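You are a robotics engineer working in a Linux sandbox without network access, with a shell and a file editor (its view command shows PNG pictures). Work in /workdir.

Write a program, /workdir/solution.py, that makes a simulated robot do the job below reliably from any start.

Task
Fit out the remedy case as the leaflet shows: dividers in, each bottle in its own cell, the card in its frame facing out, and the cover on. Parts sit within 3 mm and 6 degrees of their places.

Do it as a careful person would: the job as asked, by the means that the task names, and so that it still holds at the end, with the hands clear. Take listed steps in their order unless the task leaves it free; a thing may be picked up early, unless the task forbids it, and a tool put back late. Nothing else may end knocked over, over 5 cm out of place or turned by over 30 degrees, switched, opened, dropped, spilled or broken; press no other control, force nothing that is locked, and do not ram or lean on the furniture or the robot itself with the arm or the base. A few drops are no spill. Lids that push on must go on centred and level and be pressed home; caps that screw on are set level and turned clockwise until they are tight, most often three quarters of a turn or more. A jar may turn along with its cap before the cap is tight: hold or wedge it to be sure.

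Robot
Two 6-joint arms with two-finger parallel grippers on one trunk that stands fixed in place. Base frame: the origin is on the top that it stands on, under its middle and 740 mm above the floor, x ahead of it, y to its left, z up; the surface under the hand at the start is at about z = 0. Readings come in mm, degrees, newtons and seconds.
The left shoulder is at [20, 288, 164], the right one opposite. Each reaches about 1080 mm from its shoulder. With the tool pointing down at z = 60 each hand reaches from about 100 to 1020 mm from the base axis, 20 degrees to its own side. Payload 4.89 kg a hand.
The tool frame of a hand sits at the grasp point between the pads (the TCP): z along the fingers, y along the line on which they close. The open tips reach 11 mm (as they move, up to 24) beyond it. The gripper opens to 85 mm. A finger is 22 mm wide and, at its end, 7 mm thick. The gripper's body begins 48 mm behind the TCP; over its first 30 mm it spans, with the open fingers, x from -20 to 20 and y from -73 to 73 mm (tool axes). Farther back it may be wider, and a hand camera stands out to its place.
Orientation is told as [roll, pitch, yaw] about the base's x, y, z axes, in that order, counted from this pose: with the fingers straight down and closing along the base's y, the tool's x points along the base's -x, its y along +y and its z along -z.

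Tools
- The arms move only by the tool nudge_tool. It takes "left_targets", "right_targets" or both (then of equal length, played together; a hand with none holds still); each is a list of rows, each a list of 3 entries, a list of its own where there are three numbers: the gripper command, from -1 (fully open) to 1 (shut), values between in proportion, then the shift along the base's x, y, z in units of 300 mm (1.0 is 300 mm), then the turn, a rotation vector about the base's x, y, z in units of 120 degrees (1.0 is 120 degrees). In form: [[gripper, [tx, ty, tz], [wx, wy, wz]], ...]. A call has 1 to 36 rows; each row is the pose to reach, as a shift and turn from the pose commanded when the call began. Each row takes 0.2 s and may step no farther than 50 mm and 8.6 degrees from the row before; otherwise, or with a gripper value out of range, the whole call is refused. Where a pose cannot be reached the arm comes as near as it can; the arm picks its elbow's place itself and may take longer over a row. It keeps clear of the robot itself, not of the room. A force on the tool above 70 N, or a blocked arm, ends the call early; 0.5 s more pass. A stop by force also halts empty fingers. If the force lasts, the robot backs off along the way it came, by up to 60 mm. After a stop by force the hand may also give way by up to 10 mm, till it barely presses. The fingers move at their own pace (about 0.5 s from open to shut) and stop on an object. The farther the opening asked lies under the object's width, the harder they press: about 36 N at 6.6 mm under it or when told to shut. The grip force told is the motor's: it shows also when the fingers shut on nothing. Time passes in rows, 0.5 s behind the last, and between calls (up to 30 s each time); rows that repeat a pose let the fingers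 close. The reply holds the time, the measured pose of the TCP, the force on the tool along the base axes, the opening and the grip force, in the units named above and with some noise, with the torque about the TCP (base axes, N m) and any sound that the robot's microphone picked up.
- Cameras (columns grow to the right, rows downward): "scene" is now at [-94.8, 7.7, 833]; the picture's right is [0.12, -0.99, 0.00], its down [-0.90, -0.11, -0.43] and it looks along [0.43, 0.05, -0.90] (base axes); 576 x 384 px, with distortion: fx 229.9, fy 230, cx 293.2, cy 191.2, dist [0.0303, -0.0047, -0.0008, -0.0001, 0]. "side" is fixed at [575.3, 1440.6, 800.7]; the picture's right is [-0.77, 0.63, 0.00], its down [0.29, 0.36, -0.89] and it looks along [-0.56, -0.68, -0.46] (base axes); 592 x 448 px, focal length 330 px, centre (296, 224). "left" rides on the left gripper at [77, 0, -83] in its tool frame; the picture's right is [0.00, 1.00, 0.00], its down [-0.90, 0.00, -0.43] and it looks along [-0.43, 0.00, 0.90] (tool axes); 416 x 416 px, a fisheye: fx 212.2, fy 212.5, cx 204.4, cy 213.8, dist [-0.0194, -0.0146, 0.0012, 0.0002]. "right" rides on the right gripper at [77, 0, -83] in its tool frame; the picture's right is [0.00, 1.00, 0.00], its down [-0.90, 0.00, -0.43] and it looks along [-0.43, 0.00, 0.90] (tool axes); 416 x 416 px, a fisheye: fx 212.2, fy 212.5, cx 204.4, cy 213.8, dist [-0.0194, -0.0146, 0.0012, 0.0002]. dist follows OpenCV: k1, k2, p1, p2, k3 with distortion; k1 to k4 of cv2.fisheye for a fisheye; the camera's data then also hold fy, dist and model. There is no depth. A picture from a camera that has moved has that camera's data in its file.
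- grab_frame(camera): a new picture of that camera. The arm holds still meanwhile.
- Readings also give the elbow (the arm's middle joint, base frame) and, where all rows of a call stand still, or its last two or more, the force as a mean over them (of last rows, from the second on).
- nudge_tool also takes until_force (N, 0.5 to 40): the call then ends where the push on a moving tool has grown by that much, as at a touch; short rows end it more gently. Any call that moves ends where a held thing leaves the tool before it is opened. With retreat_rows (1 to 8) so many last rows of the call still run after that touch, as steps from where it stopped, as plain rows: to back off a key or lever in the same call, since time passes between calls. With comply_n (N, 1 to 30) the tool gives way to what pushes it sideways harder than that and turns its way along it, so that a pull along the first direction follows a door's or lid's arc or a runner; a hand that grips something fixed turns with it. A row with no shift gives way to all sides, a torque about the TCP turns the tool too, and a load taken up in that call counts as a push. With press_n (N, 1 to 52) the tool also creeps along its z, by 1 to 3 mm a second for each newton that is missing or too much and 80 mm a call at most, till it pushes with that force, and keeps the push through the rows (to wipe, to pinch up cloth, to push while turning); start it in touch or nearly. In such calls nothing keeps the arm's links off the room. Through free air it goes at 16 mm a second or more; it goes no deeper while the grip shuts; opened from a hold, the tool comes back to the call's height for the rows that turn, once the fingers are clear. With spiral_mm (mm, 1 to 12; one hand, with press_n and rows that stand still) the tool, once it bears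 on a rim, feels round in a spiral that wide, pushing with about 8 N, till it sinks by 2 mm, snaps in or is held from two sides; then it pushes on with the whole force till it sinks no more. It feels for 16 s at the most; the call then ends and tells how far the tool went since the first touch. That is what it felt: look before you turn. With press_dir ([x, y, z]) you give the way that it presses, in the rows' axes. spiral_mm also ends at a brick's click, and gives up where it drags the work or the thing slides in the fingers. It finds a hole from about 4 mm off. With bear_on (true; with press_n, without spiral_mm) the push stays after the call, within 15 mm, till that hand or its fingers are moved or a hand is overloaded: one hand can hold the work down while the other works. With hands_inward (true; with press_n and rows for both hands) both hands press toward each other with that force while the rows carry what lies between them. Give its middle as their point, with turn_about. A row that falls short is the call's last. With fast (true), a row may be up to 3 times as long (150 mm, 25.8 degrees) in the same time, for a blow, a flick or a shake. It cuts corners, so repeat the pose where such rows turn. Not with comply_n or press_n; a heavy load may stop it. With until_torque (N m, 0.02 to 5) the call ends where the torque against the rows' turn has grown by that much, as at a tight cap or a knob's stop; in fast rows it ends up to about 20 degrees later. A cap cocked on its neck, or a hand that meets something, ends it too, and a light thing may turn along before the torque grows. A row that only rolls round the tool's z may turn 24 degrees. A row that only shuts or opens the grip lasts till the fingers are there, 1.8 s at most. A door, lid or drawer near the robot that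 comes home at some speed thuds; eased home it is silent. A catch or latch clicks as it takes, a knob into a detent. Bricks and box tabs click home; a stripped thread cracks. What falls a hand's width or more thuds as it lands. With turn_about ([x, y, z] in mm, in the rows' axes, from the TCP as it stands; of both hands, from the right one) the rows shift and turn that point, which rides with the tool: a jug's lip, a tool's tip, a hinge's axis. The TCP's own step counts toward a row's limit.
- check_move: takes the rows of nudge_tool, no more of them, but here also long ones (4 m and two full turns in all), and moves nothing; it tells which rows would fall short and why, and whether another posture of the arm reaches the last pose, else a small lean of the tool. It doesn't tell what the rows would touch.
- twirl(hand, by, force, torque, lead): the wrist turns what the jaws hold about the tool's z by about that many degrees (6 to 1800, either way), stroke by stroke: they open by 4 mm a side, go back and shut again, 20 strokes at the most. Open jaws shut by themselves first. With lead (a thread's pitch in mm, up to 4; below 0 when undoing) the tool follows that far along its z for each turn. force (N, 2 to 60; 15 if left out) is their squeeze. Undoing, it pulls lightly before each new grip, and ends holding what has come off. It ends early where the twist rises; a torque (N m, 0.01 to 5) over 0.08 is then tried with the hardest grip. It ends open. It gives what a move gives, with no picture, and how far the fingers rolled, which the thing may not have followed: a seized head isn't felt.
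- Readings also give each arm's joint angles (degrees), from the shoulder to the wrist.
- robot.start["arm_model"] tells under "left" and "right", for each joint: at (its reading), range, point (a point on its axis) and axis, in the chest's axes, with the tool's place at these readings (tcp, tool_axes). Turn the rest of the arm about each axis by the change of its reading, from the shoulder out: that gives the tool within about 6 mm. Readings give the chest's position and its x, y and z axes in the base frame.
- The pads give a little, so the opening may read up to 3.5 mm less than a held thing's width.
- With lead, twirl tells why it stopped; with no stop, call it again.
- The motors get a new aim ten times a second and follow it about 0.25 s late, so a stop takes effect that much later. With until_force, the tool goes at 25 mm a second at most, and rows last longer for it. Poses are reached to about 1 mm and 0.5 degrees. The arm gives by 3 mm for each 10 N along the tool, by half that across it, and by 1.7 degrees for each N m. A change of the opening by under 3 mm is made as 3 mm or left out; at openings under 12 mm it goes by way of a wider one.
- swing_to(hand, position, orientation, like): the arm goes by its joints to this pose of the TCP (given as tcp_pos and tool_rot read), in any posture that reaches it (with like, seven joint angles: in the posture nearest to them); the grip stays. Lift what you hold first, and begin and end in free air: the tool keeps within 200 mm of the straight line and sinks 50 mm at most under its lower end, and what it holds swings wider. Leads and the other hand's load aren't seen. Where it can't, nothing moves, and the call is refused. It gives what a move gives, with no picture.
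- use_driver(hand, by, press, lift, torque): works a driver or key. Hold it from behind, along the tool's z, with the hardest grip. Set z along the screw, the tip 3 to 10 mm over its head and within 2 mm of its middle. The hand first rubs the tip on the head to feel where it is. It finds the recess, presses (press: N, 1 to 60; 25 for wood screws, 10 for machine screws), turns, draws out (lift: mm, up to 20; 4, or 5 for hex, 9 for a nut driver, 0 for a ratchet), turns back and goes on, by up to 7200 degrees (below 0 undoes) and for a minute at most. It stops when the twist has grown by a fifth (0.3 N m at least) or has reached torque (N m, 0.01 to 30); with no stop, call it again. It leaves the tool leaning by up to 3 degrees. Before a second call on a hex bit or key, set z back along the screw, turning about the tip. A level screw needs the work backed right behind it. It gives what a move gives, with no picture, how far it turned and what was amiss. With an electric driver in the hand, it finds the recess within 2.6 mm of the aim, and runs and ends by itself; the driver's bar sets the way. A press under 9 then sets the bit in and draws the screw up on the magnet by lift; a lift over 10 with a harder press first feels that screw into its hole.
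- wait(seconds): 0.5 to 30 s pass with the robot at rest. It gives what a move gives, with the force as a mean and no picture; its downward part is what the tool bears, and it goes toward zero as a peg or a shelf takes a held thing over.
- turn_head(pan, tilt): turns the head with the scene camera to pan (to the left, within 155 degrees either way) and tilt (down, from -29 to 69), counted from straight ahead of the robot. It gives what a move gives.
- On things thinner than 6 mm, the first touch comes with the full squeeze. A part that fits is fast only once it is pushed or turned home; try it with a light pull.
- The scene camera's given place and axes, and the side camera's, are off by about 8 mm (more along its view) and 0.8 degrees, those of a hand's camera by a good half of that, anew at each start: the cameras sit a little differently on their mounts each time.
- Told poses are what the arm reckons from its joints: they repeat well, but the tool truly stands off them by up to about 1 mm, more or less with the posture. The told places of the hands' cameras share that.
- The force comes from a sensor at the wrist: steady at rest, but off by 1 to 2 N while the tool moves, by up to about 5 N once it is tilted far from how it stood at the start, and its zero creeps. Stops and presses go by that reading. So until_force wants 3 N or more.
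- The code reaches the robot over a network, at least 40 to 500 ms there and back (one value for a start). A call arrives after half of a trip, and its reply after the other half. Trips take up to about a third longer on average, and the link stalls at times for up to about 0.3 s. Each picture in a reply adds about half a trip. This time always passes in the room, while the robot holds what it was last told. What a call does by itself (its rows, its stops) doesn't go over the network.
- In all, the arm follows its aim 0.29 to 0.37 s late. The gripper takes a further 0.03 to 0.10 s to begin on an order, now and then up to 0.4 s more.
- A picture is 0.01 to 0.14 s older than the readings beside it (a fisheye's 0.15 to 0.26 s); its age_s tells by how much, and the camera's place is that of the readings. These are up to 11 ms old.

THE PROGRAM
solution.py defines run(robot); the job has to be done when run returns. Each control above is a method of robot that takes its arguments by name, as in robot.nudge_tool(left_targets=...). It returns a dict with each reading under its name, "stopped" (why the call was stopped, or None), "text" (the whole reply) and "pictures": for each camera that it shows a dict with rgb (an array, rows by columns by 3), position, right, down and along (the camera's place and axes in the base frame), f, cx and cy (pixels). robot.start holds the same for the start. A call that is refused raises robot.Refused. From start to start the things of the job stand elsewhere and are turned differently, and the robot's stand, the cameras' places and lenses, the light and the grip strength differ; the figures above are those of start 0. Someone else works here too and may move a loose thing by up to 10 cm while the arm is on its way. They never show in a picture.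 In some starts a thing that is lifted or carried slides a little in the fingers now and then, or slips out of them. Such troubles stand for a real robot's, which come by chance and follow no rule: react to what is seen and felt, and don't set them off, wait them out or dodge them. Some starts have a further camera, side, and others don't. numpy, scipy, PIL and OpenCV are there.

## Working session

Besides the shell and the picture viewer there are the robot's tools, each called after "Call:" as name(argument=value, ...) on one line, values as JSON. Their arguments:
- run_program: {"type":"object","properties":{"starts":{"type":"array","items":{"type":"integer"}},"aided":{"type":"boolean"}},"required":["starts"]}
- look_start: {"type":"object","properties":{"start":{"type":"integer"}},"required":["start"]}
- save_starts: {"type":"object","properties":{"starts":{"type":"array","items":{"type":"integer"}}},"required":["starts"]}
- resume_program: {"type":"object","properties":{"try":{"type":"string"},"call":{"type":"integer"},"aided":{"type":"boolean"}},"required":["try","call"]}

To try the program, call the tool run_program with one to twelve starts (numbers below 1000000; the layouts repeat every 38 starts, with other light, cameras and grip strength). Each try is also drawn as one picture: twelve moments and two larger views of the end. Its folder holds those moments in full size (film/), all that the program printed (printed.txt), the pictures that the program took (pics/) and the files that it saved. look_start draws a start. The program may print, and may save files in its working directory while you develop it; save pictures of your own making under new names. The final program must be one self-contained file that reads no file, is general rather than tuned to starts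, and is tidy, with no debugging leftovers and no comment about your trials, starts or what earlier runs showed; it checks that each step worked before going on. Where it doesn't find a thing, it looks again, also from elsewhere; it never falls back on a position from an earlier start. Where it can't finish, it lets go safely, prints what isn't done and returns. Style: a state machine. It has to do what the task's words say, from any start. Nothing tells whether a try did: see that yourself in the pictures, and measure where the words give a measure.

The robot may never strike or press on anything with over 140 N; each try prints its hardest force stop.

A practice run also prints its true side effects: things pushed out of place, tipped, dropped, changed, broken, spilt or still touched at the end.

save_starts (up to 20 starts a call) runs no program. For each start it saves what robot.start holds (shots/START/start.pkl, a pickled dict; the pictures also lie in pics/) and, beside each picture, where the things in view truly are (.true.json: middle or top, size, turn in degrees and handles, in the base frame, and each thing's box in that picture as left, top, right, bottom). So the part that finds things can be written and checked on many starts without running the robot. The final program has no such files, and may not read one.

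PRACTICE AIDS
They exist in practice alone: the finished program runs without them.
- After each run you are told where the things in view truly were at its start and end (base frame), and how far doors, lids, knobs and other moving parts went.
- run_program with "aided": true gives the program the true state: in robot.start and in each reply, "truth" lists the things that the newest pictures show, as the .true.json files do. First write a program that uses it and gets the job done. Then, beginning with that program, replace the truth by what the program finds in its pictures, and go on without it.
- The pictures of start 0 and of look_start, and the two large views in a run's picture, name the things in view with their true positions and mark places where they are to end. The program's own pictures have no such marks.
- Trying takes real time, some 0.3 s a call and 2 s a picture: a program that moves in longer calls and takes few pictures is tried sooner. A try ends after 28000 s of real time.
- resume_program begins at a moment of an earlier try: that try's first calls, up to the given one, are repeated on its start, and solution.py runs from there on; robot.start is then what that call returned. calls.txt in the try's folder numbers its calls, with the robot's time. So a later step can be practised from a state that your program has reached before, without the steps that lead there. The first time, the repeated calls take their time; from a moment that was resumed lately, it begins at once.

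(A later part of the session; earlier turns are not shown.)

```bash
cd /workdir; cat src/a_head.py src/b_parts.py src/c_gripper.py
```

```text
"""Fits out the remedy case: dividers, bottles, card and cover.

The job is a state machine (Step, Job). After SURVEY, each part goes through CHOOSE, APPROACH, GRASP,
CARRY, INSERT, RELEASE and CHECK; the other states deal with parts that were moved, are hard to get at,
won't go in or have slipped. All seeing is done with the two hand cameras, by fitting models of the
parts to the pictures.

Lengths are in mm, angles in degrees, poses are 4 x 4 matrices in the base frame.
"""
import copy
import heapq
import itertools
from dataclasses import dataclass
from enum import Enum, auto
from functools import cache, cached_property

import cv2
import numpy as np
from numpy.linalg import inv, norm
from scipy import ndimage
from scipy.optimize import least_squares, linear_sum_assignment
from scipy.spatial.transform import Rotation
from scipy.stats import gmean


# ---------------------------------------------------------------- geometry

def frame(x=0.0, y=0.0, z=0.0, yaw=0.0, pitch=0.0, roll=0.0):
    pose = np.eye(4)
    pose[:3, :3] = Rotation.from_euler("xyz", [roll, pitch, yaw], degrees=True).as_matrix()
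    pose[:3, 3] = x, y, z
    return pose


def small_move(step):
    """The pose of a shift (first three numbers) and a rotation vector (last three)."""
    pose = np.eye(4)
    pose[:3, :3] = Rotation.from_rotvec(np.radians(step[3:6])).as_matrix()
    pose[:3, 3] = step[:3]
    return pose


def shifted(pose, shift):
    moved = pose.copy()
    moved[:3, 3] += shift
    return moved


def raised(pose, height):
    return shifted(pose, [0, 0, height])


def apply(pose, points):
    return np.asarray(points, float) @ pose[:3, :3].T + pose[:3, 3]


def turn_between(start, end):
    return Rotation.from_matrix(end[:3, :3] @ start[:3, :3].T).as_rotvec(degrees=True)


def gap_between(start, end):
    return norm(end[:3, 3] - start[:3, 3])


def blend(start, end, share):
    pose = shifted(start, share * (end[:3, 3] - start[:3, 3]))
    pose[:3, :3] = Rotation.from_rotvec(np.radians(share * turn_between(start, end))).as_matrix() @ start[:3, :3]
    return pose


def yaw_of(pose):
    """Heading of a pose, taken from its y axis so that a pitch does not affect it."""
    return np.degrees(np.arctan2(-pose[0, 1], pose[1, 1]))


def tilt_of(pose):
    return np.degrees(np.arccos(np.clip(pose[2, 2], -1, 1)))


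def is_lying(pose):
    return tilt_of(pose) > 20


def wrap(angle):
    return (angle + 180) % 360 - 180


def unit(vectors):
    return vectors / (norm(vectors, axis=-1, keepdims=True) + 1e-12)


class Solid:
    """A thing made of boxes: (x0, x1, y0, y1, z0, z1, tone of the top, tone of the sides).

    The tones tell how bright it looks in the picture layer that it is seen by.
    """

    def __init__(self, boxes, layer="pale", background=2.5):
        table = np.array([(*box, 0, 0)[:8] for box in boxes], float)
        self.low = np.minimum(table[:, 0:6:2], table[:, 1:6:2])
        self.high = np.maximum(table[:, 0:6:2], table[:, 1:6:2])
        self.tones, self.layer, self.background = table[:, 6:], layer, background

    def cast(self, origin, rays):
        """For each ray, the multiple of it at which it meets the solid, and the tone there."""
        with np.errstate(divide="ignore", invalid="ignore"):
            first = (self.low - origin).T[:, None] / rays.T[..., None]
            second = (self.high - origin).T[:, None] / rays.T[..., None]
        entries = np.minimum(first, second)
        enter, leave = entries.max(0), np.maximum(first, second).min(0)
        enter = np.where((enter <= leave) & (enter > 0), enter, np.inf)
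        rows, box = np.arange(len(rays)), enter.argmin(1)
        reach, on_side = enter[rows, box], entries[:, rows, box].argmax(0) != 2
        return reach, np.where(np.isfinite(reach), self.tones[box, on_side.astype(int)], self.background)

    def distance(self, points):
        """How far the nearest of the points is from the solid; below zero if it is inside."""
        beyond = np.maximum(self.low.T[:, None] - points.T[..., None], points.T[..., None] - self.high.T[:, None])
        return (norm(np.maximum(beyond, 0), axis=0) + np.minimum(beyond.max(0), 0)).min(initial=np.inf)

    @cached_property
    def edges(self):
        points, directions = [], []
        for low, high, axis in ((low, high, axis) for low, high in zip(self.low, self.high) for axis in range(3)):
            length = high[axis] - low[axis]
            count = max(2 if length > 3 else 1, round(length / 4))
            others = [other for other in range(3) if other != axis]
            for corner in itertools.product(*[(low[other], high[other]) for other in others]):
                line = np.empty((count, 3))
                line[:, axis], line[:, others] = low[axis] + (np.arange(count) + 0.5) * length / count, corner
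                points.append(line)
                directions.append(np.tile(np.eye(3)[axis], (count, 1)))
        return np.concatenate(points), np.concatenate(directions)

    def outline(self, origin):
        """Points along the edges, and the edges' directions."""
        return self.edges


class Lathe:
    """A thing made of cylinders round its z axis: (radius, z0, z1, tone)."""

    def __init__(self, cylinders, layer=None):
        self.radii, self.bottoms, self.tops, self.tones = np.array([(*row, 0)[:4] for row in cylinders], float).T
        self.layer = layer

    def cast(self, origin, rays):
        flat = np.maximum((rays[:, :2] ** 2).sum(1), 1e-12)[:, None]
        nearest = -(rays[:, :2] @ origin[:2])[:, None] / flat
        with np.errstate(divide="ignore", invalid="ignore"):
            half = np.sqrt(nearest ** 2 - (origin[:2] @ origin[:2] - self.radii ** 2) / flat)
            first, second = (self.bottoms - origin[2]) / rays[:, 2:], (self.tops - origin[2]) / rays[:, 2:]
        enter = np.maximum(nearest - half, np.minimum(first, second))
        leave = np.minimum(nearest + half, np.maximum(first, second))
        enter = np.where((enter <= leave) & (enter > 0), enter, np.inf)
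        reach = enter.min(1)
        return reach, np.where(np.isfinite(reach), self.tones[enter.argmin(1)], 0.0)

    def distance(self, points):
        aside = norm(points[:, :2], axis=1)[:, None] - self.radii
        along = np.maximum(self.bottoms - points[:, 2:], points[:, 2:] - self.tops)
        outside = np.hypot(np.maximum(aside, 0), np.maximum(along, 0))
        return (outside + np.minimum(np.maximum(aside, along), 0)).min(initial=np.inf)

    @cached_property
    def edges(self):
        points, directions = [], []
        for radius, bottom, top in zip(self.radii, self.bottoms, self.tops):
            angles = np.linspace(0, 2 * np.pi, 4 * round(radius * 0.6), endpoint=False)
            ring = np.c_[np.cos(angles), np.sin(angles), 0 * angles]
            points += [ring * radius + [0, 0, z] for z in (bottom, top)]
            directions += [np.cross([0, 0, 1], ring)] * 2
        return np.concatenate(points), np.concatenate(directions)

    def outline(self, origin):
        """Points along the rims and along the sides as seen from origin, and their directions."""
        points, directions = [self.edges[0]], [self.edges[1]]
        bearing, distance = np.arctan2(origin[1], origin[0]), norm(origin[:2])
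        for radius, bottom, top in zip(self.radii, self.bottoms, self.tops):
            heights = np.arange(bottom + 1.5, top, 3.0)
            for angle in bearing + np.arccos(min(radius / (distance + 1e-9), 1)) * np.array([-1, 1]):
                points.append(np.outer(heights, [0, 0, 1]) + radius * np.array([np.cos(angle), np.sin(angle), 0]))
                directions.append(np.tile([0.0, 0, 1], (len(heights), 1)))
        return np.concatenate(points), np.concatenate(directions)


def clearance(body, pose, obstacles, enough=30.0):
    """The smallest gap between a body and the obstacles (body, pose), counted up to `enough`."""
    own = apply(pose, body.edges[0])
    gap = enough
    for other, other_pose in obstacles:
        theirs = apply(other_pose, other.edges[0])
        low, high = np.maximum(own.min(0), theirs.min(0)) - gap, np.minimum(own.max(0), theirs.max(0)) + gap
        if (low < high).all():
            near_own, near_theirs = (points[((points > low) & (points < high)).all(1)] for points in (own, theirs))
            gap = min(gap, other.distance(apply(inv(other_pose), near_own)),
                      body.distance(apply(inv(pose), near_theirs)))
        if gap < 0:
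            break
    return gap


# ---------------------------------------------------------------- the parts

PALE, WALNUT, BRASS, SHADOW = (5.0, 4.0), (2.0, 1.0), (4.5, 3.5), (0.5, 0.5)
FLOOR_Z, WALL_Z, LINER_Z = 8.0, 40.0, 48.0
LONG_SLOTS, SHORT_SLOTS = (22.0, -22.0), (0.0, 44.0, -44.0)
LONG, SHORT, DIVIDER_HEIGHT = 179.0, 135.0, 32.0
CARD_WIDTH, CARD_HEIGHT = 60.0, 42.0
FRAME_Y, FRAME_FLOOR_Z, FRAME_TOP_Z = -78.4, 14.0, 36.0
COVER_HEIGHT, KNOB_TOP = 80.0, 104.0
RACK_Z, RACK_PITCH, RAILS_WIDTH = 6.0, 36.0, 56.0

DARK, BULB, WHITE, LABEL, COLLAR = 0.0, 0.2, 0.5, 4.0, 5.0
PROFILES = {
    "dropper": [(16.7, 3.5, 44, LABEL), (16.7, 44, 50, DARK), (11, 50, 61, DARK), (11.4, 61, 75.5, COLLAR),
                (4.9, 75.5, 103, BULB)],
    "spray": [(15.7, 3.5, 50.5, LABEL), (15.7, 50.5, 55, DARK), (11, 55, 62, DARK), (11.1, 62, 76, COLLAR),
              (8, 76, 93, WHITE)],
    "pill": [(17.1, 3.5, 43, LABEL), (17.1, 43, 47, DARK), (12, 47, 54, DARK), (13.1, 54, 69, COLLAR)],
}
# The leaflet's rows from the back to the front, each from left to right.
ROWS = [("dropper", ("red", "yellow", "blue", "green")),
        ("spray", ("green", "yellow", "red", "blue")),
        ("pill", ("blue", "green", "yellow", "red"))]
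COLOURS = ROWS[0][1]


def between_slots(end, slots, width):
    """The stretches from -end to end that remain when slots of that width are cut out."""
    cuts = [-end] + [slot + side * width / 2 for slot in sorted(slots) for side in (-1, 1)] + [end]
    return list(zip(cuts[::2], cuts[1::2]))


def moved_boxes(boxes, place):
    """The boxes at a place that is turned by a multiple of 90 degrees."""
    return [(*apply(place, np.reshape(box[:6], (3, 2)).T).T.round(6).ravel(), *box[6:]) for box in boxes]


def case_boxes():
    """The case: x to the right and y to the back as seen from its card frame, z up from the table."""
    boxes = [(-96, 96, -74, 74, 0, FLOOR_Z, 1.5, 1.0), (-34, 34, -74, -77, 11, FRAME_TOP_Z, *BRASS),
             (-34, 34, -74, -82, 11, FRAME_FLOOR_Z, *BRASS)]
    for side in (-1, 1):
        boxes += [(-96, 96, side * 68, side * 74, 0, WALL_Z, *WALNUT),
                  (side * 90, side * 96, -74, 74, 0, WALL_Z, *WALNUT),
                  (side * 31, side * 34, -74, -82, 11, FRAME_TOP_Z, *BRASS),
                  (side * 26, side * 34, -80, -82, 11, FRAME_TOP_Z, *BRASS),
                  (-89, 89, side * 64.1, side * 68, FLOOR_Z, WALL_Z - 0.5, *SHADOW),
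                  (side * 86.1, side * 90, -67, 67, FLOOR_Z, WALL_Z - 0.5, *SHADOW)]
        for z0, z1, width, trim in ((FLOOR_Z, WALL_Z, 4.6, 0.0), (WALL_Z, LINER_Z, 5.4, 0.5)):
            boxes += [(x0, x1, side * 64, side * (68 - trim), z0, z1, *PALE)
                      for x0, x1 in between_slots(90 - trim, SHORT_SLOTS, width)]
            boxes += [(side * 86, side * (90 - trim), y0, y1, z0, z1, *PALE)
                      for y0, y1 in between_slots(68 - trim, LONG_SLOTS, width)]
    return boxes


def divider_boxes(length):
    """A divider: x along it, z up from its lower edge."""
    middle, tones = DIVIDER_HEIGHT / 2, (5.5, 4.0)
    if length == LONG:
        return [(-length / 2, length / 2, -2, 2, 0, middle, 3.5, 4.0)] + [
            (x0, x1, -2, 2, middle, DIVIDER_HEIGHT, *tones) for x0, x1 in between_slots(length / 2, SHORT_SLOTS, 5.4)]
    return [(-length / 2, length / 2, -2, 2, middle, DIVIDER_HEIGHT, *tones)] + [
        (x0, x1, -2, 2, 0, middle, *tones) for x0, x1 in between_slots(length / 2, LONG_SLOTS, 4.6)]


CASE_BODY = Solid([(-96, 96, -74, 74, 0, FLOOR_Z), (-34, 34, -74, -82, 0, FRAME_TOP_Z)] + [
    box for side in (-1, 1) for box in (
        (-96, 96, side * 64, side * 74, 0, WALL_Z), (side * 86, side * 96, -74, 74, 0, WALL_Z),
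        (-90, 90, side * 64, side * 68, 0, LINER_Z), (side * 86, side * 90, -68, 68, 0, LINER_Z))])
CASE_BLOCK = Solid([(-96, 96, -74, 74, 0, LINER_Z - 3)])
# The rack: y runs from the card to the long dividers.
RACK_BOXES = [(-50, 50, -120, 84, 0, RACK_Z, 2.6, 2.0), (16, 28, -120, 84, RACK_Z, 16, 3.0, 2.0),
              (-16, -28, -120, 84, RACK_Z, 16, 3.0, 2.0)]
RACK_BODY = Solid(RACK_BOXES)
# The leaflet's board: its foot lies along y at the origin, and it leans toward +x.
LEAFLET_LEAN, LEAFLET_WIDTH = 28.0, 426.0
LEAFLET_BODY = Solid([(0, 40, -LEAFLET_WIDTH / 2 - 8, LEAFLET_WIDTH / 2 + 8, 0, 320)])

ANY_YAW = tuple(range(0, 360, 15))


@dataclass(eq=False)
class Part:
    name: str
    kind: str
    looks: list                 # models by which it is seen
    body: object                # model by which it is kept clear of
    home: np.ndarray            # its place in the case's frame
    tips_z: float               # how high above its foot the finger tips take it
    width: float                # its width there
    grip_yaws: tuple            # from where it can be taken
    home_yaws: tuple            # how it may be turned at its place
    boxes: list = None
    in_rack: np.ndarray = None  # its place in the rack's frame
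    pose: np.ndarray = None
    origin: np.ndarray = None   # where it stood when it was last taken
    fitted: bool = False
    tries: int = 0
    delays: int = 0             # how often it was put off for the sake of the others

    @property
    def is_bottle(self):
        return self.kind in PROFILES

    @property
    def may_lean(self):
        """Whether it is a flat part that has come back into the rack, where it may stand askew."""
        return self.in_rack is not None and self.origin is not None

    @property
    def colour(self):
        return self.looks[0].layer


def make_parts():
    """The parts in the leaflet's order."""
    parts = []
    homes = [frame(0, y, FLOOR_Z) for y in LONG_SLOTS] + [frame(x, 0, FLOOR_Z, 90) for x in SHORT_SLOTS]
    for index, home in enumerate(homes):
        boxes = divider_boxes(LONG if index < 2 else SHORT)
        name = f"long divider {index + 1}" if index < 2 else f"short divider {index - 1}"
        parts.append(Part(name, "divider", [Solid(boxes)], Solid(boxes), home, 11, 4, (0, 180), (0, 180),
                          boxes, frame(0, RACK_PITCH * (2 - index), RACK_Z)))
    for row, (kind, colours) in enumerate(ROWS):
        radius, collar_z = next(cylinder[:2] for cylinder in PROFILES[kind] if cylinder[3] == COLLAR)
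        for column, colour in enumerate(colours):
            body = Lathe(PROFILES[kind], colour)
            home = frame(44 * column - 66, 44 - 44 * row, FLOOR_Z)
            parts.append(Part(f"{colour} {kind} bottle", kind, [body], body, home, collar_z + 1, 2 * radius,
                              ANY_YAW, ANY_YAW))
    # The card has its print toward -y.
    boxes = [(-CARD_WIDTH / 2, CARD_WIDTH / 2, -1, 1, 0, CARD_HEIGHT, 5.5, 5.0)]
    parts.append(Part("card", "card", [Solid(boxes)], Solid(boxes), frame(0, FRAME_Y, FRAME_FLOOR_Z), 25, 2,
                      (0, 180), (0,), boxes, frame(0, -3 * RACK_PITCH, RACK_Z)))
    box = (-96, 96, -74, 74, 0, COVER_HEIGHT)
    looks = [Solid([(*box, 2.5, 0.5)]), Solid([(*box, 3.0, 3.0)], "walnut", 0.0),
             Lathe([(12.5, KNOB_TOP - 3, KNOB_TOP, COLLAR)], "yellow")]
    parts.append(Part("cover", "cover", looks, Solid([box, (-12, 12, -12, 12, 0, KNOB_TOP)]), frame(0, 0, WALL_Z),
                      83, 25, tuple(range(0, 360, 30)), (0, 180)))
    return parts


# ---------------------------------------------------------------- the gripper

# A hand's pose is that of its TCP with z up along the wrist, x away from the camera and y along
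# the line on which the fingers close; with no yaw, pitch or roll the fingers point straight down.
CAMERA_PLACE = np.array([-77.0, 0.0, 82.6])
WRIST_HEIGHT = 242.0
FULLY_OPEN = 85.0


def tip_depth(opening):
    """How far the finger tips reach beyond the TCP."""
    return float(np.interp(opening, [0, 20, 42, 64, 85], [24, 24, 22, 18, 11]))


def tips_z(hand):
    """The height of the lowest corner of nearly shut fingers."""
    return apply(hand, [(side, 0, -tip_depth(0)) for side in (-11, 11)])[:, 2].min()


def finger_boxes(opening):
    half, tip = opening / 2, -tip_depth(opening)
    boxes = [(-20, 20, -42, 42, 54, 90)]
    for side in (-1, 1):
        boxes += [(-11, 11, side * half, side * (half + 6.5), tip, tip + 10),
                  (-11, 11, side * half, side * (half + 11.5), tip + 10, tip + 42),
                  (-20, 20, side * (half + 4), side * (half + 31), tip + 42, tip + 66),
                  (-20, 20, side * min(half + 4, 14), side * (61 + half / 3), tip + 66, 85)]
    return boxes


@cache
def hand_body(opening):
    """The fingers with the camera and the wrist."""
    return Solid(finger_boxes(opening) + [(-98, -20, -22, 22, 66, 125), (-42, 42, -42, 42, 85, 280)])


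def finger_screen(opening):
    """What the fingers hide from the camera."""
    return Solid(finger_boxes(opening + 3))
```

```bash
cd /workdir; cat src/d_vision.py
```

```text
# ---------------------------------------------------------------- seeing

WORK_X, WORK_Y = (-30.0, 700.0), (-520.0, 640.0)
# How a bottle may rest: the height of what it rests on, and whether it lies.
STANDING, LYING = (0, False), (0, True)
AT_CASE = [(FLOOR_Z, False), (WALL_Z, False), (WALL_Z + 3, True)]


def on_work_area(point):
    return WORK_X[0] < point[0] < WORK_X[1] and WORK_Y[0] < point[1] < WORK_Y[1]


def ramp(values, start, end):
    return np.clip((values - start) / (end - start), 0, 1)


def colour_layers(rgb, table_colour):
    """Splits a picture into layers by colour, with the wooden table as the reference for the light."""
    red, green, blue = np.moveaxis(rgb * np.float32([1.0, 0.75, 0.55] / table_colour), -1, 0)
    most, least = np.maximum.reduce([red, green, blue]), np.minimum.reduce([red, green, blue])
    excess = {"red": np.maximum(red - 1.8 * green - 0.2, red - 1.3 * green - 0.4),
              "yellow": np.minimum(2.1 * green - blue - 1.2 * red, 3.0 * (red - 0.8 * green)),
              "green": 2.0 * np.minimum(green - 1.15 * red, green - 1.15 * blue),
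              "blue": np.minimum(blue - 1.3 * red, 2.5 * (blue - green))}
    layers = {name: 0.7 * np.maximum(values, 0) for name, values in excess.items()}
    layers.update({"is " + name: ramp((values - 0.05) / (most + 0.3), 0.0, 0.12) for name, values in excess.items()})
    layers["is white"] = ramp(least, 0.6, 1.1) * ramp(least / (most + 0.01), 0.6, 0.75)
    layers["is dark"] = ramp(most, 0.9, 0.5)
    layers["pale"] = np.sqrt(np.maximum(0.62 * red + 0.72 * green - 0.3 * blue, 0) + 0.05)
    redness = (red - green) / (red + green + 0.1) - 0.5 * (green - blue) / (green + blue + 0.1)
    layers["walnut"] = cv2.GaussianBlur(5 * np.clip(redness, 0.03, 0.15), None, 1.0)
    return layers


class View:
    """One picture of a hand camera. `camera` is its pose: x right, y down, z along the view."""

    def __init__(self, picture, camera, screens, table_colour):
        self.rgb = np.asarray(picture["rgb"], np.float32)
        self.focal = np.array([picture["f"], picture.get("fy", picture["f"])], float)
        self.centre = np.array([picture["cx"], picture["cy"]], float)
        self.distortion = np.array(picture["dist"], float)
        self.camera, self.screens = camera, screens
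        self.layers = colour_layers(self.rgb, table_colour)

    @property
    def origin(self):
        return self.camera[:3, 3]

    def behind(self, screens):
        """The same view, knowing of further things (body, pose) that may hide others."""
        view = copy.copy(self)
        view.screens = self.screens + screens
        return view

    def lens(self, angle):
        return np.polyval(np.r_[self.distortion[::-1], 1], angle ** 2)

    def project(self, points, camera=None):
        camera = self.camera if camera is None else camera
        local = (np.asarray(points, float) - camera[:3, 3]) @ camera[:3, :3]
        radius = np.hypot(local[..., 0], local[..., 1]) + 1e-9
        angle = np.minimum(np.arctan2(radius, local[..., 2]), 1.4)
        return local[..., :2] * (angle * self.lens(angle) / radius)[..., None] * self.focal + self.centre

    def rays(self, pixels):
        plane = (np.asarray(pixels, float) - self.centre) / self.focal
        angle = bent = np.minimum(norm(plane, axis=-1), 1.2)
        for _ in range(6):
            angle = bent / self.lens(angle)
        local = np.concatenate([unit(plane) * np.sin(angle)[..., None], np.cos(angle)[..., None]], -1)
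        return local @ self.camera[:3, :3].T

    def on_plane(self, pixels, z):
        rays = self.rays(pixels)
        return self.origin + rays * ((z - self.origin[2]) / np.minimum(rays[..., 2], -1e-3))[..., None]

    def sample(self, layer, pixels):
        grid = np.float32(pixels).reshape(-1, pixels.shape[-2], 2)
        values = cv2.remap(self.layers[layer], grid, None, cv2.INTER_CUBIC, borderMode=cv2.BORDER_REPLICATE)
        return values.reshape(pixels.shape[:-1])

    def shows(self, points):
        """Which points lie inside the picture with nothing known in front of them."""
        pixels = self.project(points)
        seen = (norm(pixels - self.centre, axis=1) < 218) & (pixels > 5).all(1)
        seen &= (pixels < np.array(self.rgb.shape[1::-1]) - 6).all(1)
        for body, pose in self.screens:
            back = inv(pose)
            origin = apply(back, self.origin)
            seen[seen] = body.cast(origin, apply(back, points[seen]) - origin)[0] > 0.99
        return seen

    def from_above(self, layer, z, xs, ys):
        """A layer laid out on the level plane at height z, and where it is valid."""
        points = np.stack(np.broadcast_arrays(xs[None, :], ys[:, None], z), -1)
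        coarse = points[::3, ::3]
        seen = self.shows(coarse.reshape(-1, 3)).reshape(coarse.shape[:2])
        return self.sample(layer, self.project(points)), cv2.resize(np.float32(seen), points.shape[1::-1]) > 0.99

    def mean_over(self, layer, points):
        """The mean of a layer over those of the points that are in view, and their share."""
        seen = self.shows(points)
        return float(self.sample(layer, self.project(points)) @ seen / (seen.sum() + 1e-9)), seen.mean()


def match_edges(view, model, pose, search):
    """Looks for a model's outlines within `search` pixels of where they should appear.

    Gives the model's points, the pixels found, the normals in the picture and the edges' strengths.
    """
    origin = apply(inv(pose), view.origin)
    points, directions = model.outline(origin)
    rays = points - origin
    keep = (model.cast(origin, rays)[0] > 0.995) & (norm(np.cross(unit(rays), directions), axis=1) > 0.25)
    keep[keep] = view.shows(apply(pose, points[keep]))
    points, directions, rays = points[keep], directions[keep], rays[keep]
    aside = unit(np.cross(rays, directions)) * 0.003 * norm(rays, axis=1, keepdims=True)
    (reach_a, tone_a), (reach_b, tone_b) = model.cast(origin, rays + aside), model.cast(origin, rays - aside)
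    keep = (abs(tone_a - tone_b) >= 1.5) & (np.minimum(reach_a, reach_b) < 1.05)
    if not keep.any():
        return np.empty((0, 3)), np.empty((0, 2)), np.empty((0, 2)), np.empty(0)
    points, directions, to_bright = points[keep], directions[keep], (aside * np.sign(tone_a - tone_b)[:, None])[keep]
    pixels = view.project(apply(pose, points))
    tangents = unit(view.project(apply(pose, points + directions * 0.1)) - pixels)
    normals = tangents[:, ::-1] * [1, -1]
    normals *= np.sign(((view.project(apply(pose, points + to_bright)) - pixels) * normals).sum(1))[:, None]
    distinct = np.unique(np.round(np.c_[pixels / 2, normals]), axis=0, return_index=True)[1]
    points, pixels, tangents, normals = points[distinct], pixels[distinct], tangents[distinct], normals[distinct]

    steps = np.arange(-search - 1.5, search + 1.51, 0.25)
    lines = pixels[:, None] + steps[None, :, None] * normals[:, None]
    profile = np.mean([view.sample(model.layer, lines + side * tangents[:, None]) for side in (-1, 0, 1)], 0)
    slope = 4 * ndimage.gaussian_filter1d(profile, 2.5, axis=1, order=1, mode="nearest")
    inner = slope[:, 1:-1]
    is_peak = (inner >= slope[:, :-2]) & (inner > slope[:, 2:]) & (abs(steps[1:-1]) <= search)
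    best = (is_peak * inner * np.exp(-0.5 * (steps[1:-1] / search) ** 2)).argmax(1)
    rows = np.arange(len(points))
    before, peak, after = slope[rows, best], slope[rows, best + 1], slope[rows, best + 2]
    offset = steps[best + 1] + 0.25 * np.clip((after - before) / (4 * peak - 2 * before - 2 * after + 1e-9), -1, 1)
    return points, pixels + offset[:, None] * normals, normals, np.maximum(peak, 0) * is_peak[rows, best]


@dataclass
class Fit:
    pose: np.ndarray
    quality: float       # the share of the outline that was found
    count: int           # the number of points on the outline that are in view
    mount: np.ndarray    # the correction of the camera's place on the hand

    @property
    def merit(self):
        return self.quality * self.count / (self.count + 15)


ON_TABLE = (30, 30, 0, 0, 0, 20)


def fit_model(views, models, pose, freedom=ON_TABLE, searches=(6, 3, 2), mount_freedom=(0,) * 6):
    """Moves a thing until the outlines of its models agree with the pictures.

    `freedom` tells how far the pose may be off along and about its own axes, `mount_freedom` the
    same for the camera on the hand. The last unknown is how much bright areas spread in a picture.
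    """
    spread = np.r_[freedom, mount_freedom, 0.5]
    free, values = spread > 0, np.zeros(13)
    for search in searches:
        matches = []
        for view, model in itertools.product(views, models):
            corrected = view.behind([])
            corrected.camera = view.camera @ small_move(values[6:12])
            matches.append((view, *match_edges(corrected, model, pose @ small_move(values), search)))
        strengths = np.concatenate([match[4] for match in matches])
        if len(strengths) < 8:
            return Fit(pose, 0.0, len(strengths), np.eye(4))

        def misses(guess):
            values[free] = guess
            moved, mount = pose @ small_move(values), small_move(values[6:12])
            return values[12] + np.concatenate([
                ((view.project(apply(moved, points), view.camera @ mount) - found) * normals).sum(1)
                for view, points, found, normals, _ in matches])

        def costs(guess):
            miss, scale = misses(guess), max(search / 5, 0.5)
            softened = np.sign(miss) * scale * np.sqrt(np.log1p((miss / scale) ** 2))
            return np.r_[softened * np.clip(strengths / 0.06, 0, 1), guess / spread[free]]

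        miss = misses(least_squares(costs, values[free], max_nfev=12).x)
    quality = float(np.mean((abs(miss) < 1.0) * np.clip(strengths / 0.04, 0, 1)))
    return Fit(pose @ small_move(values), quality, len(miss), small_move(values[6:12]))


def best_fit(views, models, guesses, freedom=ON_TABLE, searches=(6, 3, 2)):
    fits = [fit_model(views, models, guess, freedom, searches) for guess in guesses]
    return max(fits, key=lambda fit: fit.merit, default=Fit(None, 0.0, 0, np.eye(4)))


def guess_by_bars(views, bars, z, count, yaws=range(0, 360, 3)):
    """Poses at which bright level bars (x0, x1, y0, y1) at height z match the pictures best."""
    cell = 2.5
    origins = np.array([view.origin for view in views])
    xs, ys = (np.arange(max(low - 100, centres.min() - 330), min(high + 100, centres.max() + 330), cell)
              for (low, high), centres in zip((WORK_X, WORK_Y), origins.T))
    total, weights = np.zeros((2, len(ys), len(xs)), np.float32)
    for view in views:
        plane, seen = view.from_above("pale", z, xs, ys)
        ridges = np.tanh((cv2.GaussianBlur(plane, None, 0.8) - cv2.GaussianBlur(plane, None, 3.5)) / 0.08)
        offset = np.hypot(xs[None, :] - view.origin[0], ys[:, None] - view.origin[1])
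        weight = np.float32(seen / (1 + (offset / 200) ** 4))
        total, weights = total + ridges * weight, weights + weight
    ridges = total / (weights + 0.03)
    half = int(np.abs(bars).max() * 1.42 / cell) + 1
    dots = np.concatenate([np.linspace([x0, y0, 0], [x1, y1, 0], 80) for x0, x1, y0, y1 in bars])
    found = []
    for yaw in yaws:
        pattern = np.zeros((2 * half + 1, 2 * half + 1), np.float32)
        columns, rows = (np.round(apply(frame(yaw=yaw), dots)[:, :2] / cell).astype(int) + half).T
        pattern[rows, columns] = 1
        scores = cv2.filter2D(ridges, -1, pattern / pattern.sum(), borderType=cv2.BORDER_CONSTANT)
        row, column = np.unravel_index(scores.argmax(), scores.shape)
        found.append((scores[row, column], xs[column], ys[row], yaw))
    chosen = []
    for _, x, y, yaw in sorted(found, reverse=True):
        if all(np.hypot(x - other[0], y - other[1]) > 15 or abs(wrap(yaw - other[2])) > 12 for other in chosen):
            chosen.append((x, y, yaw))
    return [frame(x, y, 0, yaw) for x, y, yaw in chosen[:count]]


def grid_points(xs, ys, zs):
    return np.array(list(itertools.product(xs, ys, zs)), float)


def guess_case(views):
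    """Poses at which the pale liner of the case may be; they may be off by a half turn."""
    ring = [(-88, 88, side * 66, side * 66) for side in (-1, 1)] + [(side * 88, side * 88, -66, 66) for side in (-1, 1)]
    return guess_by_bars(views, ring, LINER_Z - 4, 3, range(0, 180, 3))


def find_cover(views, cover, z, allowed):
    """Finds the cover with its rim at height z by its knob, the one yellow disc that all views show there."""
    disc = grid_points((-7, 0, 7), (-7, 0, 7), (0,))

    def yellowness(place):
        means, shares = np.array([view.mean_over("is yellow", place + disc) for view in views]).T
        return means @ shares / (shares.sum() + 1)

    spots = [view.on_plane(centre, z + KNOB_TOP) for view in views for centre in blob_centres(view, "yellow", 25)]
    knob = max(filter(allowed, spots), key=yellowness, default=None)
    if knob is None:
        return Fit(None, 0.0, 0, np.eye(4))
    corners = np.array([(96, 74, 0), (-96, 74, 0), (-96, -74, 0), (96, -74, 0)])
    sides = np.linspace(corners, np.roll(corners, 1, 0), 24, axis=1)[:, 2:-2]

    def contrast(pose):
        within, beyond = (apply(raised(pose, COVER_HEIGHT), sides * scale) for scale in (0.95, 1.05))
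        total = 0.0
        for view, layer in itertools.product(views, ("pale", "walnut")):
            steps = view.sample(layer, view.project(within)) - view.sample(layer, view.project(beyond))
            total += abs((np.tanh(steps / 0.15) * view.shows(beyond.reshape(-1, 3)).reshape(4, -1)).sum(1)).sum()
        return total

    guesses = sorted((frame(*knob[:2], z, yaw) for yaw in range(0, 180, 3)), key=contrast)
    return best_fit(views, cover.looks, guesses[-3:])


def find_leaflet(views):
    """The pose of the leaflet's board, by the white along its foot and its sides."""
    def border(inset):
        half = LEAFLET_WIDTH / 2 - inset
        corners = [(0, -half, 150), (0, -half, inset), (0, half, inset), (0, half, 150)]
        return np.concatenate([np.linspace(start, end, 12) for start, end in zip(corners, corners[1:])])

    places = grid_points(range(440, 760, 8), range(-400, 500, 15), (0,))
    scores = np.zeros(len(places))
    for view, (inset, sign) in itertools.product(views, ((10, 1), (-10, -1))):
        points = places[:, None] + apply(frame(pitch=LEAFLET_LEAN), border(inset))
        scores += sign * view.sample("is white", view.project(points)).sum(1)
    return frame(*places[scores.argmax()], pitch=LEAFLET_LEAN)


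def blob_centres(view, colour, least_area=5):
    mask = np.uint8(view.layers["is " + colour] > 0.6)
    _, _, stats, centres = cv2.connectedComponentsWithStats(mask)
    return [centre for centre, area in zip(centres[1:], stats[1:, cv2.CC_STAT_AREA]) if area >= least_area]


def match_bottle(view, body, pose, reach):
    """Compares a drawing of a bottle with the picture, shifted by up to `reach` pixels.

    Gives the agreement (about 1 at most), the number of pixels compared and the best shift.
    """
    corners = view.project(apply(pose, grid_points((-18, 18), (-18, 18), (0, body.tops.max()))))
    low = np.maximum(corners.min(0).astype(int) - 3, reach)
    high = np.minimum(corners.max(0).astype(int) + 4, np.array(view.rgb.shape[1::-1]) - reach)
    if (high - low < 6).any():
        return 0.0, 0, np.zeros(2)
    pixels = np.stack(np.meshgrid(np.arange(low[0], high[0]), np.arange(low[1], high[1])), -1)
    rays = view.rays(pixels.reshape(-1, 2))
    distance, tone = body.cast(apply(inv(pose), view.origin), rays @ pose[:3, :3])
    hit = np.isfinite(distance)
    seen = hit.copy()
    seen[hit] = view.shows(view.origin + rays[hit] * distance[hit, None])
    if seen.sum() < max(25, 0.35 * hit.sum()):
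        return 0.0, 0, np.zeros(2)
    hit, seen, tone = (values.reshape(pixels.shape[:2]) for values in (hit, seen, tone))
    window = np.s_[low[1] - reach:high[1] + reach, low[0] - reach:high[0] + reach]
    tinted, white, dark = (view.layers["is " + name][window] for name in (body.layer, "white", "dark"))
    regions = [(seen & (tone == COLLAR), 2 * tinted - 1),
               (seen & (tone == LABEL), 2 * np.maximum(tinted, 0.85 * white) - 1),
               (seen & (tone == DARK), dark * (1 - tinted) - 0.7 * tinted - white),
               (seen & (tone == BULB), 2.5 * (dark * (1.5 - tinted) - 0.5 - 0.5 * white)),
               (seen & (tone == WHITE), 1.5 * (2 * white - 1)),
               (ndimage.binary_dilation(hit, iterations=3) & ~ndimage.binary_dilation(hit), -tinted)]
    scores = sum(cv2.matchTemplate(layer, np.float32(mask), cv2.TM_CCORR) for mask, layer in regions)
    row, column = np.unravel_index(scores.argmax(), scores.shape)
    return float(scores[row, column] / seen.sum()), int(seen.sum()), np.array([column, row]) - reach


def slide_bottle(view, body, pose, reaches=(10, 4, 2)):
    """Slides a bottle over the table to where it matches the picture best; a lying one is turned as well."""
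    agreement = 0.0
    for reach in reaches:
        middle = apply(pose, [0, 0, 45])
        turns = (0, -1.5 * reach, 1.5 * reach) if is_lying(pose) else (0,)
        options = [frame(*middle, turn) @ shifted(pose, -middle) for turn in turns]
        (agreement, area, shift), pose = max(((match_bottle(view, body, option, reach), option) for option in options),
                                             key=lambda match: match[0][0])
        if not area:
            break
        pose = shifted(pose, view.on_plane(view.project(middle) + shift, middle[2]) - middle)
    return agreement, pose


def rate_bottle(views, body, pose):
    """How well a bottle at this pose matches all the views from nearby."""
    near = [view for view in views if norm(pose[:2, 3] - view.origin[:2]) < 330]
    agreements, areas = np.array([match_bottle(view, body, pose, 1)[:2] for view in near] + [(0, 0)]).T
    return np.maximum(agreements, 0) ** 2 @ areas / (areas.sum() + 150) ** 0.5


def settle_bottle(views, body, pose):
    """Shifts and tilts a bottle freely to where it matches the views best."""
    middle = pose @ frame(z=35)
    for size in (12, 12, 12, 6, 6, 6, 3, 3, 3):
        steps = np.r_[np.zeros((1, 6)), size * np.eye(6)[:5], -size * np.eye(6)[:5]]
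        middle = max((middle @ small_move(step) for step in steps),
                     key=lambda option: rate_bottle(views, body, option @ frame(z=-35)))
    if not is_lying(middle):
        return frame(*middle[:3, 3]) @ frame(z=-35)
    return frame(*middle[:3, 3], np.degrees(np.arctan2(middle[1, 2], middle[0, 2])), tilt_of(middle)) @ frame(z=-35)


def guess_bottle(view, body, pixel, floor, lies):
    """The poses that a bottle on a floor at that height may have if its label or its collar shows at the pixel."""
    if not lies:
        return [frame(*view.on_plane(pixel, floor + z)[:2], floor) for z in (25, 68)]
    poses = [frame(*view.on_plane(pixel, floor + body.radii[0]), yaw, pitch=90) @ frame(z=-z)
             for yaw in range(0, 360, 30) for z in (25, 68)]
    return heapq.nlargest(1, poses, key=lambda pose: match_bottle(view, body, pose, 8)[0])


def spot_bottles(views, colour, kinds, allowed, rests, least_rating=2.0):
    """Finds bottles of a colour that rest at allowed places in one of the given ways: {kind: pose}."""
    bodies = {kind: Lathe(PROFILES[kind], colour) for kind in kinds}
    guesses = []
    for view, kind, (floor, lies) in itertools.product(views, kinds, rests):
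        def is_plausible(place):
            return allowed(place) and norm(place[:2] - view.origin[:2]) < 280

        for centre in blob_centres(view, colour):
            if lies and not is_plausible(view.on_plane(centre, floor + 17)):
                continue
            for guess in guess_bottle(view, bodies[kind], centre, floor, lies):
                known = any(kind == other_kind and norm(guess - other) < 6 for other_kind, other in guesses)
                if is_plausible(guess[:3, 3]) and not known:
                    agreement, pose = slide_bottle(view, bodies[kind], guess, (8, 3))
                    if agreement > 0.25 and allowed(pose[:3, 3]):
                        guesses.append((kind, pose))
    rated = [(rate_bottle(views, bodies[kind], pose), kind, pose) for kind, pose in guesses]
    sites = []
    for rating, kind, pose in sorted(rated, key=lambda entry: -entry[0]):
        site = next((site for site in sites if gap_between(site["centre"], pose) < 30), None)
        if site is None:
            sites.append(site := {"centre": pose})
        site.setdefault(kind, (rating, pose))
    ratings = np.array([[site.get(kind, (0,))[0] for site in sites] for kind in kinds])
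    pairs = zip(*linear_sum_assignment(ratings, maximize=True))
    return {kinds[row]: sites[column][kinds[row]][1] for row, column in pairs if ratings[row, column] > least_rating}
```

```bash
cd /workdir; cat src/e_arm.py; cat dev/lib.py; cat dev/build.py
```

```text
# ---------------------------------------------------------------- the arms

WRIST_OFFSET, LEAST_REACH, MOST_REACH, MOST_TWIST = 134.0, 226.0, 860.0, 166.0
ROW_SHIFT, ROW_TURN, CALL_ROWS = 45.0, 8.0, 36
SWING_X = 490.0
# The shoulder swings round the arm's base low enough to catch a bottle; x points from the base to it.
SHOULDER_BODY = Solid([(108, 166, -48, 48, 80, 95), (96, 171, -58, 58, 95, 230), (96, 186, -42, 42, 95, 230)])
SHOULDER_MIDDLE = (140, 0, 164)
# A carried part gives the base and the shoulder a wider berth.
BASE_SPACE, SHOULDER_SPACE = Lathe([(104, 85, 160), (104, 160, 240)]), Solid([(0, 220, -80, 80, 80, 400)])
# The links between the hand and the forearm; they dip when the hand slants. y points to the forearm.
WRIST_BODY = Solid([(-165, 42, -42, 42, -42, 42), (-142, -58, -42, 195, -42, 42)])


def subdivide(poses, shift, turn=ROW_TURN):
    """The poses after the first, with more in between so that no step is longer than given."""
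    steps = []
    for start, end in zip(poses, poses[1:]):
        count = int(np.ceil(max(gap_between(start, end) / shift, norm(turn_between(start, end)) / turn, 0.1)))
        steps += [blend(start, end, (index + 1) / count) for index in range(count)]
    return steps


def thinned(poses, count=12):
    """No more than so many of the poses, with the last among them."""
    return poses[::-1][::len(poses) // count + 1][::-1]


class Arm:
    def __init__(self, robot, name):
        self.robot, self.name, self.side = robot, name, 1 if name == "left" else -1
        shoulder = robot.start["arm_model"][name]["point"][0]
        self.base = (robot.start["chest position"] + np.array(shoulder) @ robot.start["chest axes"])[:2]
        self.read(robot.start)
        self.aim = self.pose          # the pose that it was last told to take
        self.opening = FULLY_OPEN     # the opening that it was last told to take
        self.meets_other_arm = False  # whether that ruled out the move that was last checked
        self.mount, self.camera_offsets, self.table_colour = np.eye(4), [], None

    def read(self, reply):
        roll, pitch, yaw = reply[f"{self.name}_tool_rot"]
        self.pose = frame(*reply[f"{self.name}_tcp_pos"], yaw, pitch, roll)
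        self.force = np.array(reply.get(f"{self.name}_mean force", reply[f"{self.name}_contact_force"]))
        self.width = reply[f"{self.name}_grip_width"]

    def posture(self, pose):
        """The wrist's distance from the arm's base, the arm's heading and the last joint's twist."""
        wrist = apply(pose, [0, 0, WRIST_HEIGHT])[:2] - self.base
        radius = norm(wrist)
        heading = np.degrees(np.arctan2(wrist[1], wrist[0]) + self.side * np.arcsin(min(WRIST_OFFSET / radius, 1)))
        return radius, heading, wrap(yaw_of(pose) - heading)

    def reaches(self, pose, slack=0):
        radius, _, twist = self.posture(pose)
        return LEAST_REACH - slack < radius < MOST_REACH + slack and abs(twist) < MOST_TWIST + slack - tilt_of(pose) / 3

    def shoulder(self, pose):
        return frame(*self.base, 0, self.posture(pose)[1] - self.side * 90)

    def wrist(self, pose):
        across = apply(frame(yaw=self.posture(pose)[1]), [0, 1, 0])
        outward = unit(np.cross(across, pose[:3, 2]))
        wrist = frame(*apply(pose, [0, 0, WRIST_HEIGHT]))
        wrist[:3, :3] = np.c_[outward, self.side * across, self.side * np.cross(outward, across)]
        return wrist

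    def parked(self, heading):
        """A pose with the hand high up and the arm swung outward by the heading."""
        return frame(*self.base, 600, self.side * heading) @ frame(390, -self.side * WRIST_OFFSET)

    def arc(self, start, end, bulge):
        """A way round the arm's base that keeps the last joint in its range.

        It bulges along x, but keeps away from the wall behind the table.
        """
        def coordinates(pose):
            x, y = pose[:2, 3] - self.base
            roll, pitch, _ = Rotation.from_matrix(pose[:3, :3]).as_euler("xyz", degrees=True)
            return np.array([np.hypot(x, y), np.arctan2(y, x), pose[2, 3], sum(self.posture(pose)[1:]), pitch, roll])

        first, last = coordinates(start), coordinates(end)
        count = int(max(gap_between(start, end) / 40, abs(last[3] - first[3]) / 7.5)) + 1
        poses, most_x = [], max(start[0, 3], end[0, 3], SWING_X)
        for share in np.arange(1, count) / count:
            radius, bearing, *rest = first + share * (last - first)
            x, y = self.base + radius * np.array([np.cos(bearing), np.sin(bearing)])
            poses.append(frame(min(x + bulge * np.sin(np.pi * share), most_x), y, *rest))
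        return poses + [end]

    def turns_to(self, poses):
        """The turns from the aim to these poses, counting on beyond a half turn."""
        turns = [np.zeros(3)]
        for pose in poses:
            turn = turn_between(self.aim, pose)
            turns.append(min(turn, turn - 360 * unit(turn), key=lambda option: norm(option - turns[-1])))
        return np.array(turns[1:])

    def targets(self, poses):
        grip = 1 - 2 * self.opening / FULLY_OPEN
        return {f"{self.name}_targets": [[grip, ((pose[:3, 3] - self.aim[:3, 3]) / 300).tolist(), (turn / 120).tolist()]
                                         for pose, turn in zip(poses, self.turns_to(poses))]}

    def can_follow(self, poses):
        """Asks the robot whether it can take these poses in turn without meeting itself."""
        try:
            reply = self.robot.check_move(**self.targets(poses))
        except self.robot.Refused:
            return False
        self.meets_other_arm = "other arm" in reply["text"]
        return f"{self.name} hand would fall short" not in reply

    def follow(self, poses, step=ROW_SHIFT, settle=1, **options):
        """Leads the hand through the poses. False if it was refused or stopped, or fell short."""
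        rows = subdivide([self.aim, *poses], step) + [poses[-1]] * settle
        while rows:
            too_long = norm(np.diff(self.turns_to(rows[:CALL_ROWS]), axis=0), axis=1) > ROW_TURN + 0.5
            count = np.argmax(np.r_[too_long, True]) + 1
            batch, rows = rows[:count], rows[count:]
            try:
                reply = self.robot.nudge_tool(**self.targets(batch), **options)
            except self.robot.Refused:
                return False
            self.read(reply)
            miss = max(gap_between(self.pose, batch[-1]), 2 * norm(turn_between(self.pose, batch[-1])))
            if reply["stopped"] or miss > 5:
                self.aim = self.pose
                return False
            self.aim = batch[-1]
        if not options:
            self.aim = blend(self.aim, self.pose, 0.3 if miss < 1.2 else 1.0)
        return True

    def set_opening(self, opening):
        self.opening = float(np.clip(opening, 0, FULLY_OPEN))
        self.read(self.robot.nudge_tool(**self.targets([self.aim] * 3)))

    def snap(self):
        """A picture, with the camera's pose as told and the fingers that stand in it."""
        reply = self.robot.grab_frame(camera=self.name)
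        picture = reply["pictures"][self.name]
        camera = frame(*picture["position"])
        axes = np.array([picture[axis] for axis in ("right", "down", "along")])
        camera[:3, :3] = Rotation.from_matrix(axes.T).as_matrix()
        self.camera_offsets.append(camera[:3, 3] - apply(self.pose, CAMERA_PLACE))
        return picture, shifted(camera, -np.mean(self.camera_offsets, 0)), [(finger_screen(self.width), self.pose)]

    def view(self, shot):
        picture, camera, screens = shot
        return View(picture, camera @ self.mount, screens, self.table_colour)

    def look(self):
        return self.view(self.snap())


import glob,pickle,sys,time,json,os
import numpy as np
np.set_printoptions(precision=2,suppress=True,linewidth=200)
_src=''.join(open(f).read() for f in sorted(glob.glob('/workdir/src/[a-y]_*.py')))
open('/tmp/whole.py','w').write(_src); sys.path.insert(0,'/tmp')
from whole import *
from PIL import Image
def load(f): return pickle.load(open(f,'rb'))
def save(im,f): Image.fromarray(np.ascontiguousarray(np.clip(im,0,255).astype(np.uint8))).save(f)
def tile(ims,cols):
    ims=[i if i.ndim==3 else np.dstack([i]*3) for i in ims]
    h=max(i.shape[0] for i in ims); w=max(i.shape[1] for i in ims)
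    M=np.zeros((h*((len(ims)+cols-1)//cols),w*cols,3),np.uint8)
    for j,i in enumerate(ims): M[(j//cols)*h:(j//cols)*h+i.shape[0],(j%cols)*w:(j%cols)*w+i.shape[1]]=np.clip(i,0,255)
    return M
def campose(d):
    c=np.eye(4); u,_,vt=np.linalg.svd(np.array([d['right'],d['down'],d['along']],float).T); c[:3,:3]=u@vt; c[:3,3]=d['position']; return c
def dataview(s,n,mount=None):
    m=load(f'/workdir/runs/008_start{s}/meta.pkl'); d=load(f'/workdir/runs/008_start{s}/{n}.pkl')
    h,(p,R),o=m['reads'][n]; tool=np.eye(4); tool[:3,:3]=R@np.diag([-1.,1,-1]); tool[:3,3]=p
    bias=np.mean([np.array(load(f'/workdir/runs/008_start{s}/{k}.pkl')['position'])-r[1][0]-r[1][1]@[77,0,-82.6] for k,r in m['reads'].items() if r[0]==h],0)
    c=shifted(campose(d),-bias)
    return View(d,c if mount is None else c@mount,[(finger_screen(o),tool)],np.mean([np.median(load(f'/workdir/runs/008_start{s}/{n[0]}_s{i}.pkl')['rgb'][40:220,90:326].reshape(-1,3),0) for i in (0,1)],0))
def truth(s): return load(f'/workdir/runs/008_start{s}/meta.pkl')['truth']
def truecase(s):
    t=truth(s)[0]; return frame(*t['centre'][:2],0,t['yaw'])@frame(0,4)
def xyy(T): return np.array([T[0,3],T[1,3],yaw_of(T)])
def six(T): return np.r_[T[:3,3],Rotation.from_matrix(T[:3,:3]).as_rotvec(degrees=True)]
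def overlay(v,solid,pose,k=4,size=None,pad=14):
    pts,found,n,st=match_edges(v,solid,pose,2)
    im=cv2.resize(v.rgb,None,fx=k,fy=k,interpolation=cv2.INTER_CUBIC); im=np.clip(im*(200/np.percentile(im,99)),0,255).astype(np.uint8)
    px=v.project(apply(pose,pts))
    for p,q,s in zip(px,found,st):
        ok=s>0.03 and norm(p-q)<1
        cv2.circle(im,tuple(np.round((p+0.5)*k-0.5).astype(int)),1,(0,255,255) if ok else (255,0,255),-1)
    c=v.project(pose[None,:3,3]) if not len(px) else px
    a=np.maximum((c.min(0)-pad)*k,0).astype(int); b=((c.max(0)+pad)*k).astype(int)
    return np.rot90(im[a[1]:b[1],a[0]:b[0]],2)
STARTS=[1,3,5,14,16,20,22,23,24,35]
import whole
class Run:
    """a recorded dev run"""
    def __init__(s,name):
        s.dir=f'/workdir/runs/{name}'; s.rec,s.states=load(s.dir+'/rec.pkl')
    def state(s,n): return pickle.loads([x for x in s.states if x[0]<n][-1][2])
    def after(s,n): return pickle.loads([x for x in s.states if x[0]>=n][0][2])
    def rgb(s,n): return cv2.imread(s.dir+'/p%04d.png'%n)[...,::-1]
    def job(s,n,after=False):
        """the job as at the state in which call n was made, with the arms' readings of then"""
        class R: start=s.rec[0][2]; Refused=Exception
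        job=Job(R()); st=s.after(n) if after else s.state(n)
        for p,d in zip(job.scene.parts,st['parts']): vars(p).update({k:v for k,v in d.items() if k in ('pose','fitted','tries','in_rack','origin')})
        vars(job.scene).update(st['scene'])
        for a,d in zip(job.arms,st['arms']): vars(a).update(d)
        job.arm=job.arms[st['arm']]; job.part=job.scene.parts[st['part']] if st['part'] is not None else None
        vars(job).update(st['job'])
        last=[r for r in s.rec[:n+1] if r[2] and 'left_tcp_pos' in r[2]][-1][2]
        for a in job.arms: a.read(last); a.aim=a.pose
        return job
    def view(s,n,job=None):
        job=job or s.job(n); cam=s.rec[n][1]['camera']; arm=job.arms[cam=='right']
        if arm.table_colour is None:
            st=s.after(n)['arms'][cam=='right']; arm.table_colour,arm.mount,arm.camera_offsets=st['table_colour'],st['mount'],st['camera_offsets']
        pic=dict(s.rec[n][2]['pictures'][cam],rgb=s.rgb(n))
        class R:
            def grab_frame(self,camera): return {'pictures':{cam:pic}}
        arm.robot=R(); return arm.look()
    def truth(s,n): return [r for r in s.rec[:n+1] if r[2] and 'truth' in r[2]][-1][2]['truth']
def big(rgb,k=2): return np.rot90(cv2.resize(np.ascontiguousarray(rgb),None,fx=k,fy=k,interpolation=cv2.INTER_CUBIC),2)
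def joined(first,second,n):
    """a resumed run with the calls of the run that it came from"""
    a,b=Run(first),Run(second); b.rec=a.rec[:n+1]+b.rec[1:]; return b
"""build.py clean | dev [stop=NAME] [resume=RUN:CALL] [code=...]"""
import glob,sys,pickle
src=''.join(open(f).read() for f in sorted(glob.glob('/workdir/src/[a-y]_*.py')))
if sys.argv[1]!='clean':
    opts=''
    for a in sys.argv[2:]:
        k,v=a.split('=',1)
        if k=='stop': opts+=f'STOP_AFTER = {v!r}\n'
        if k=='code': opts+=open(v).read()+'\n'
        if k=='resume':
            run,call=v.split(':'); rec,states=pickle.load(open(f'/workdir/runs/{run}/rec.pkl','rb'))
            st=[s for s in states if s[0]==int(call)][-1]; print('resume at',st[:2])
            opts+=f'RESUME = {st!r}\nRESUME_START = { {k:v for k,v in rec[0][2].items() if k in ("arm_model","chest position","chest axes")}!r}\n'
    src+=open('/workdir/dev/tail.py').read().replace('#OPTIONS',opts)
open('/workdir/solution.py','w').write(src)
compile(src,'solution.py','exec')
```

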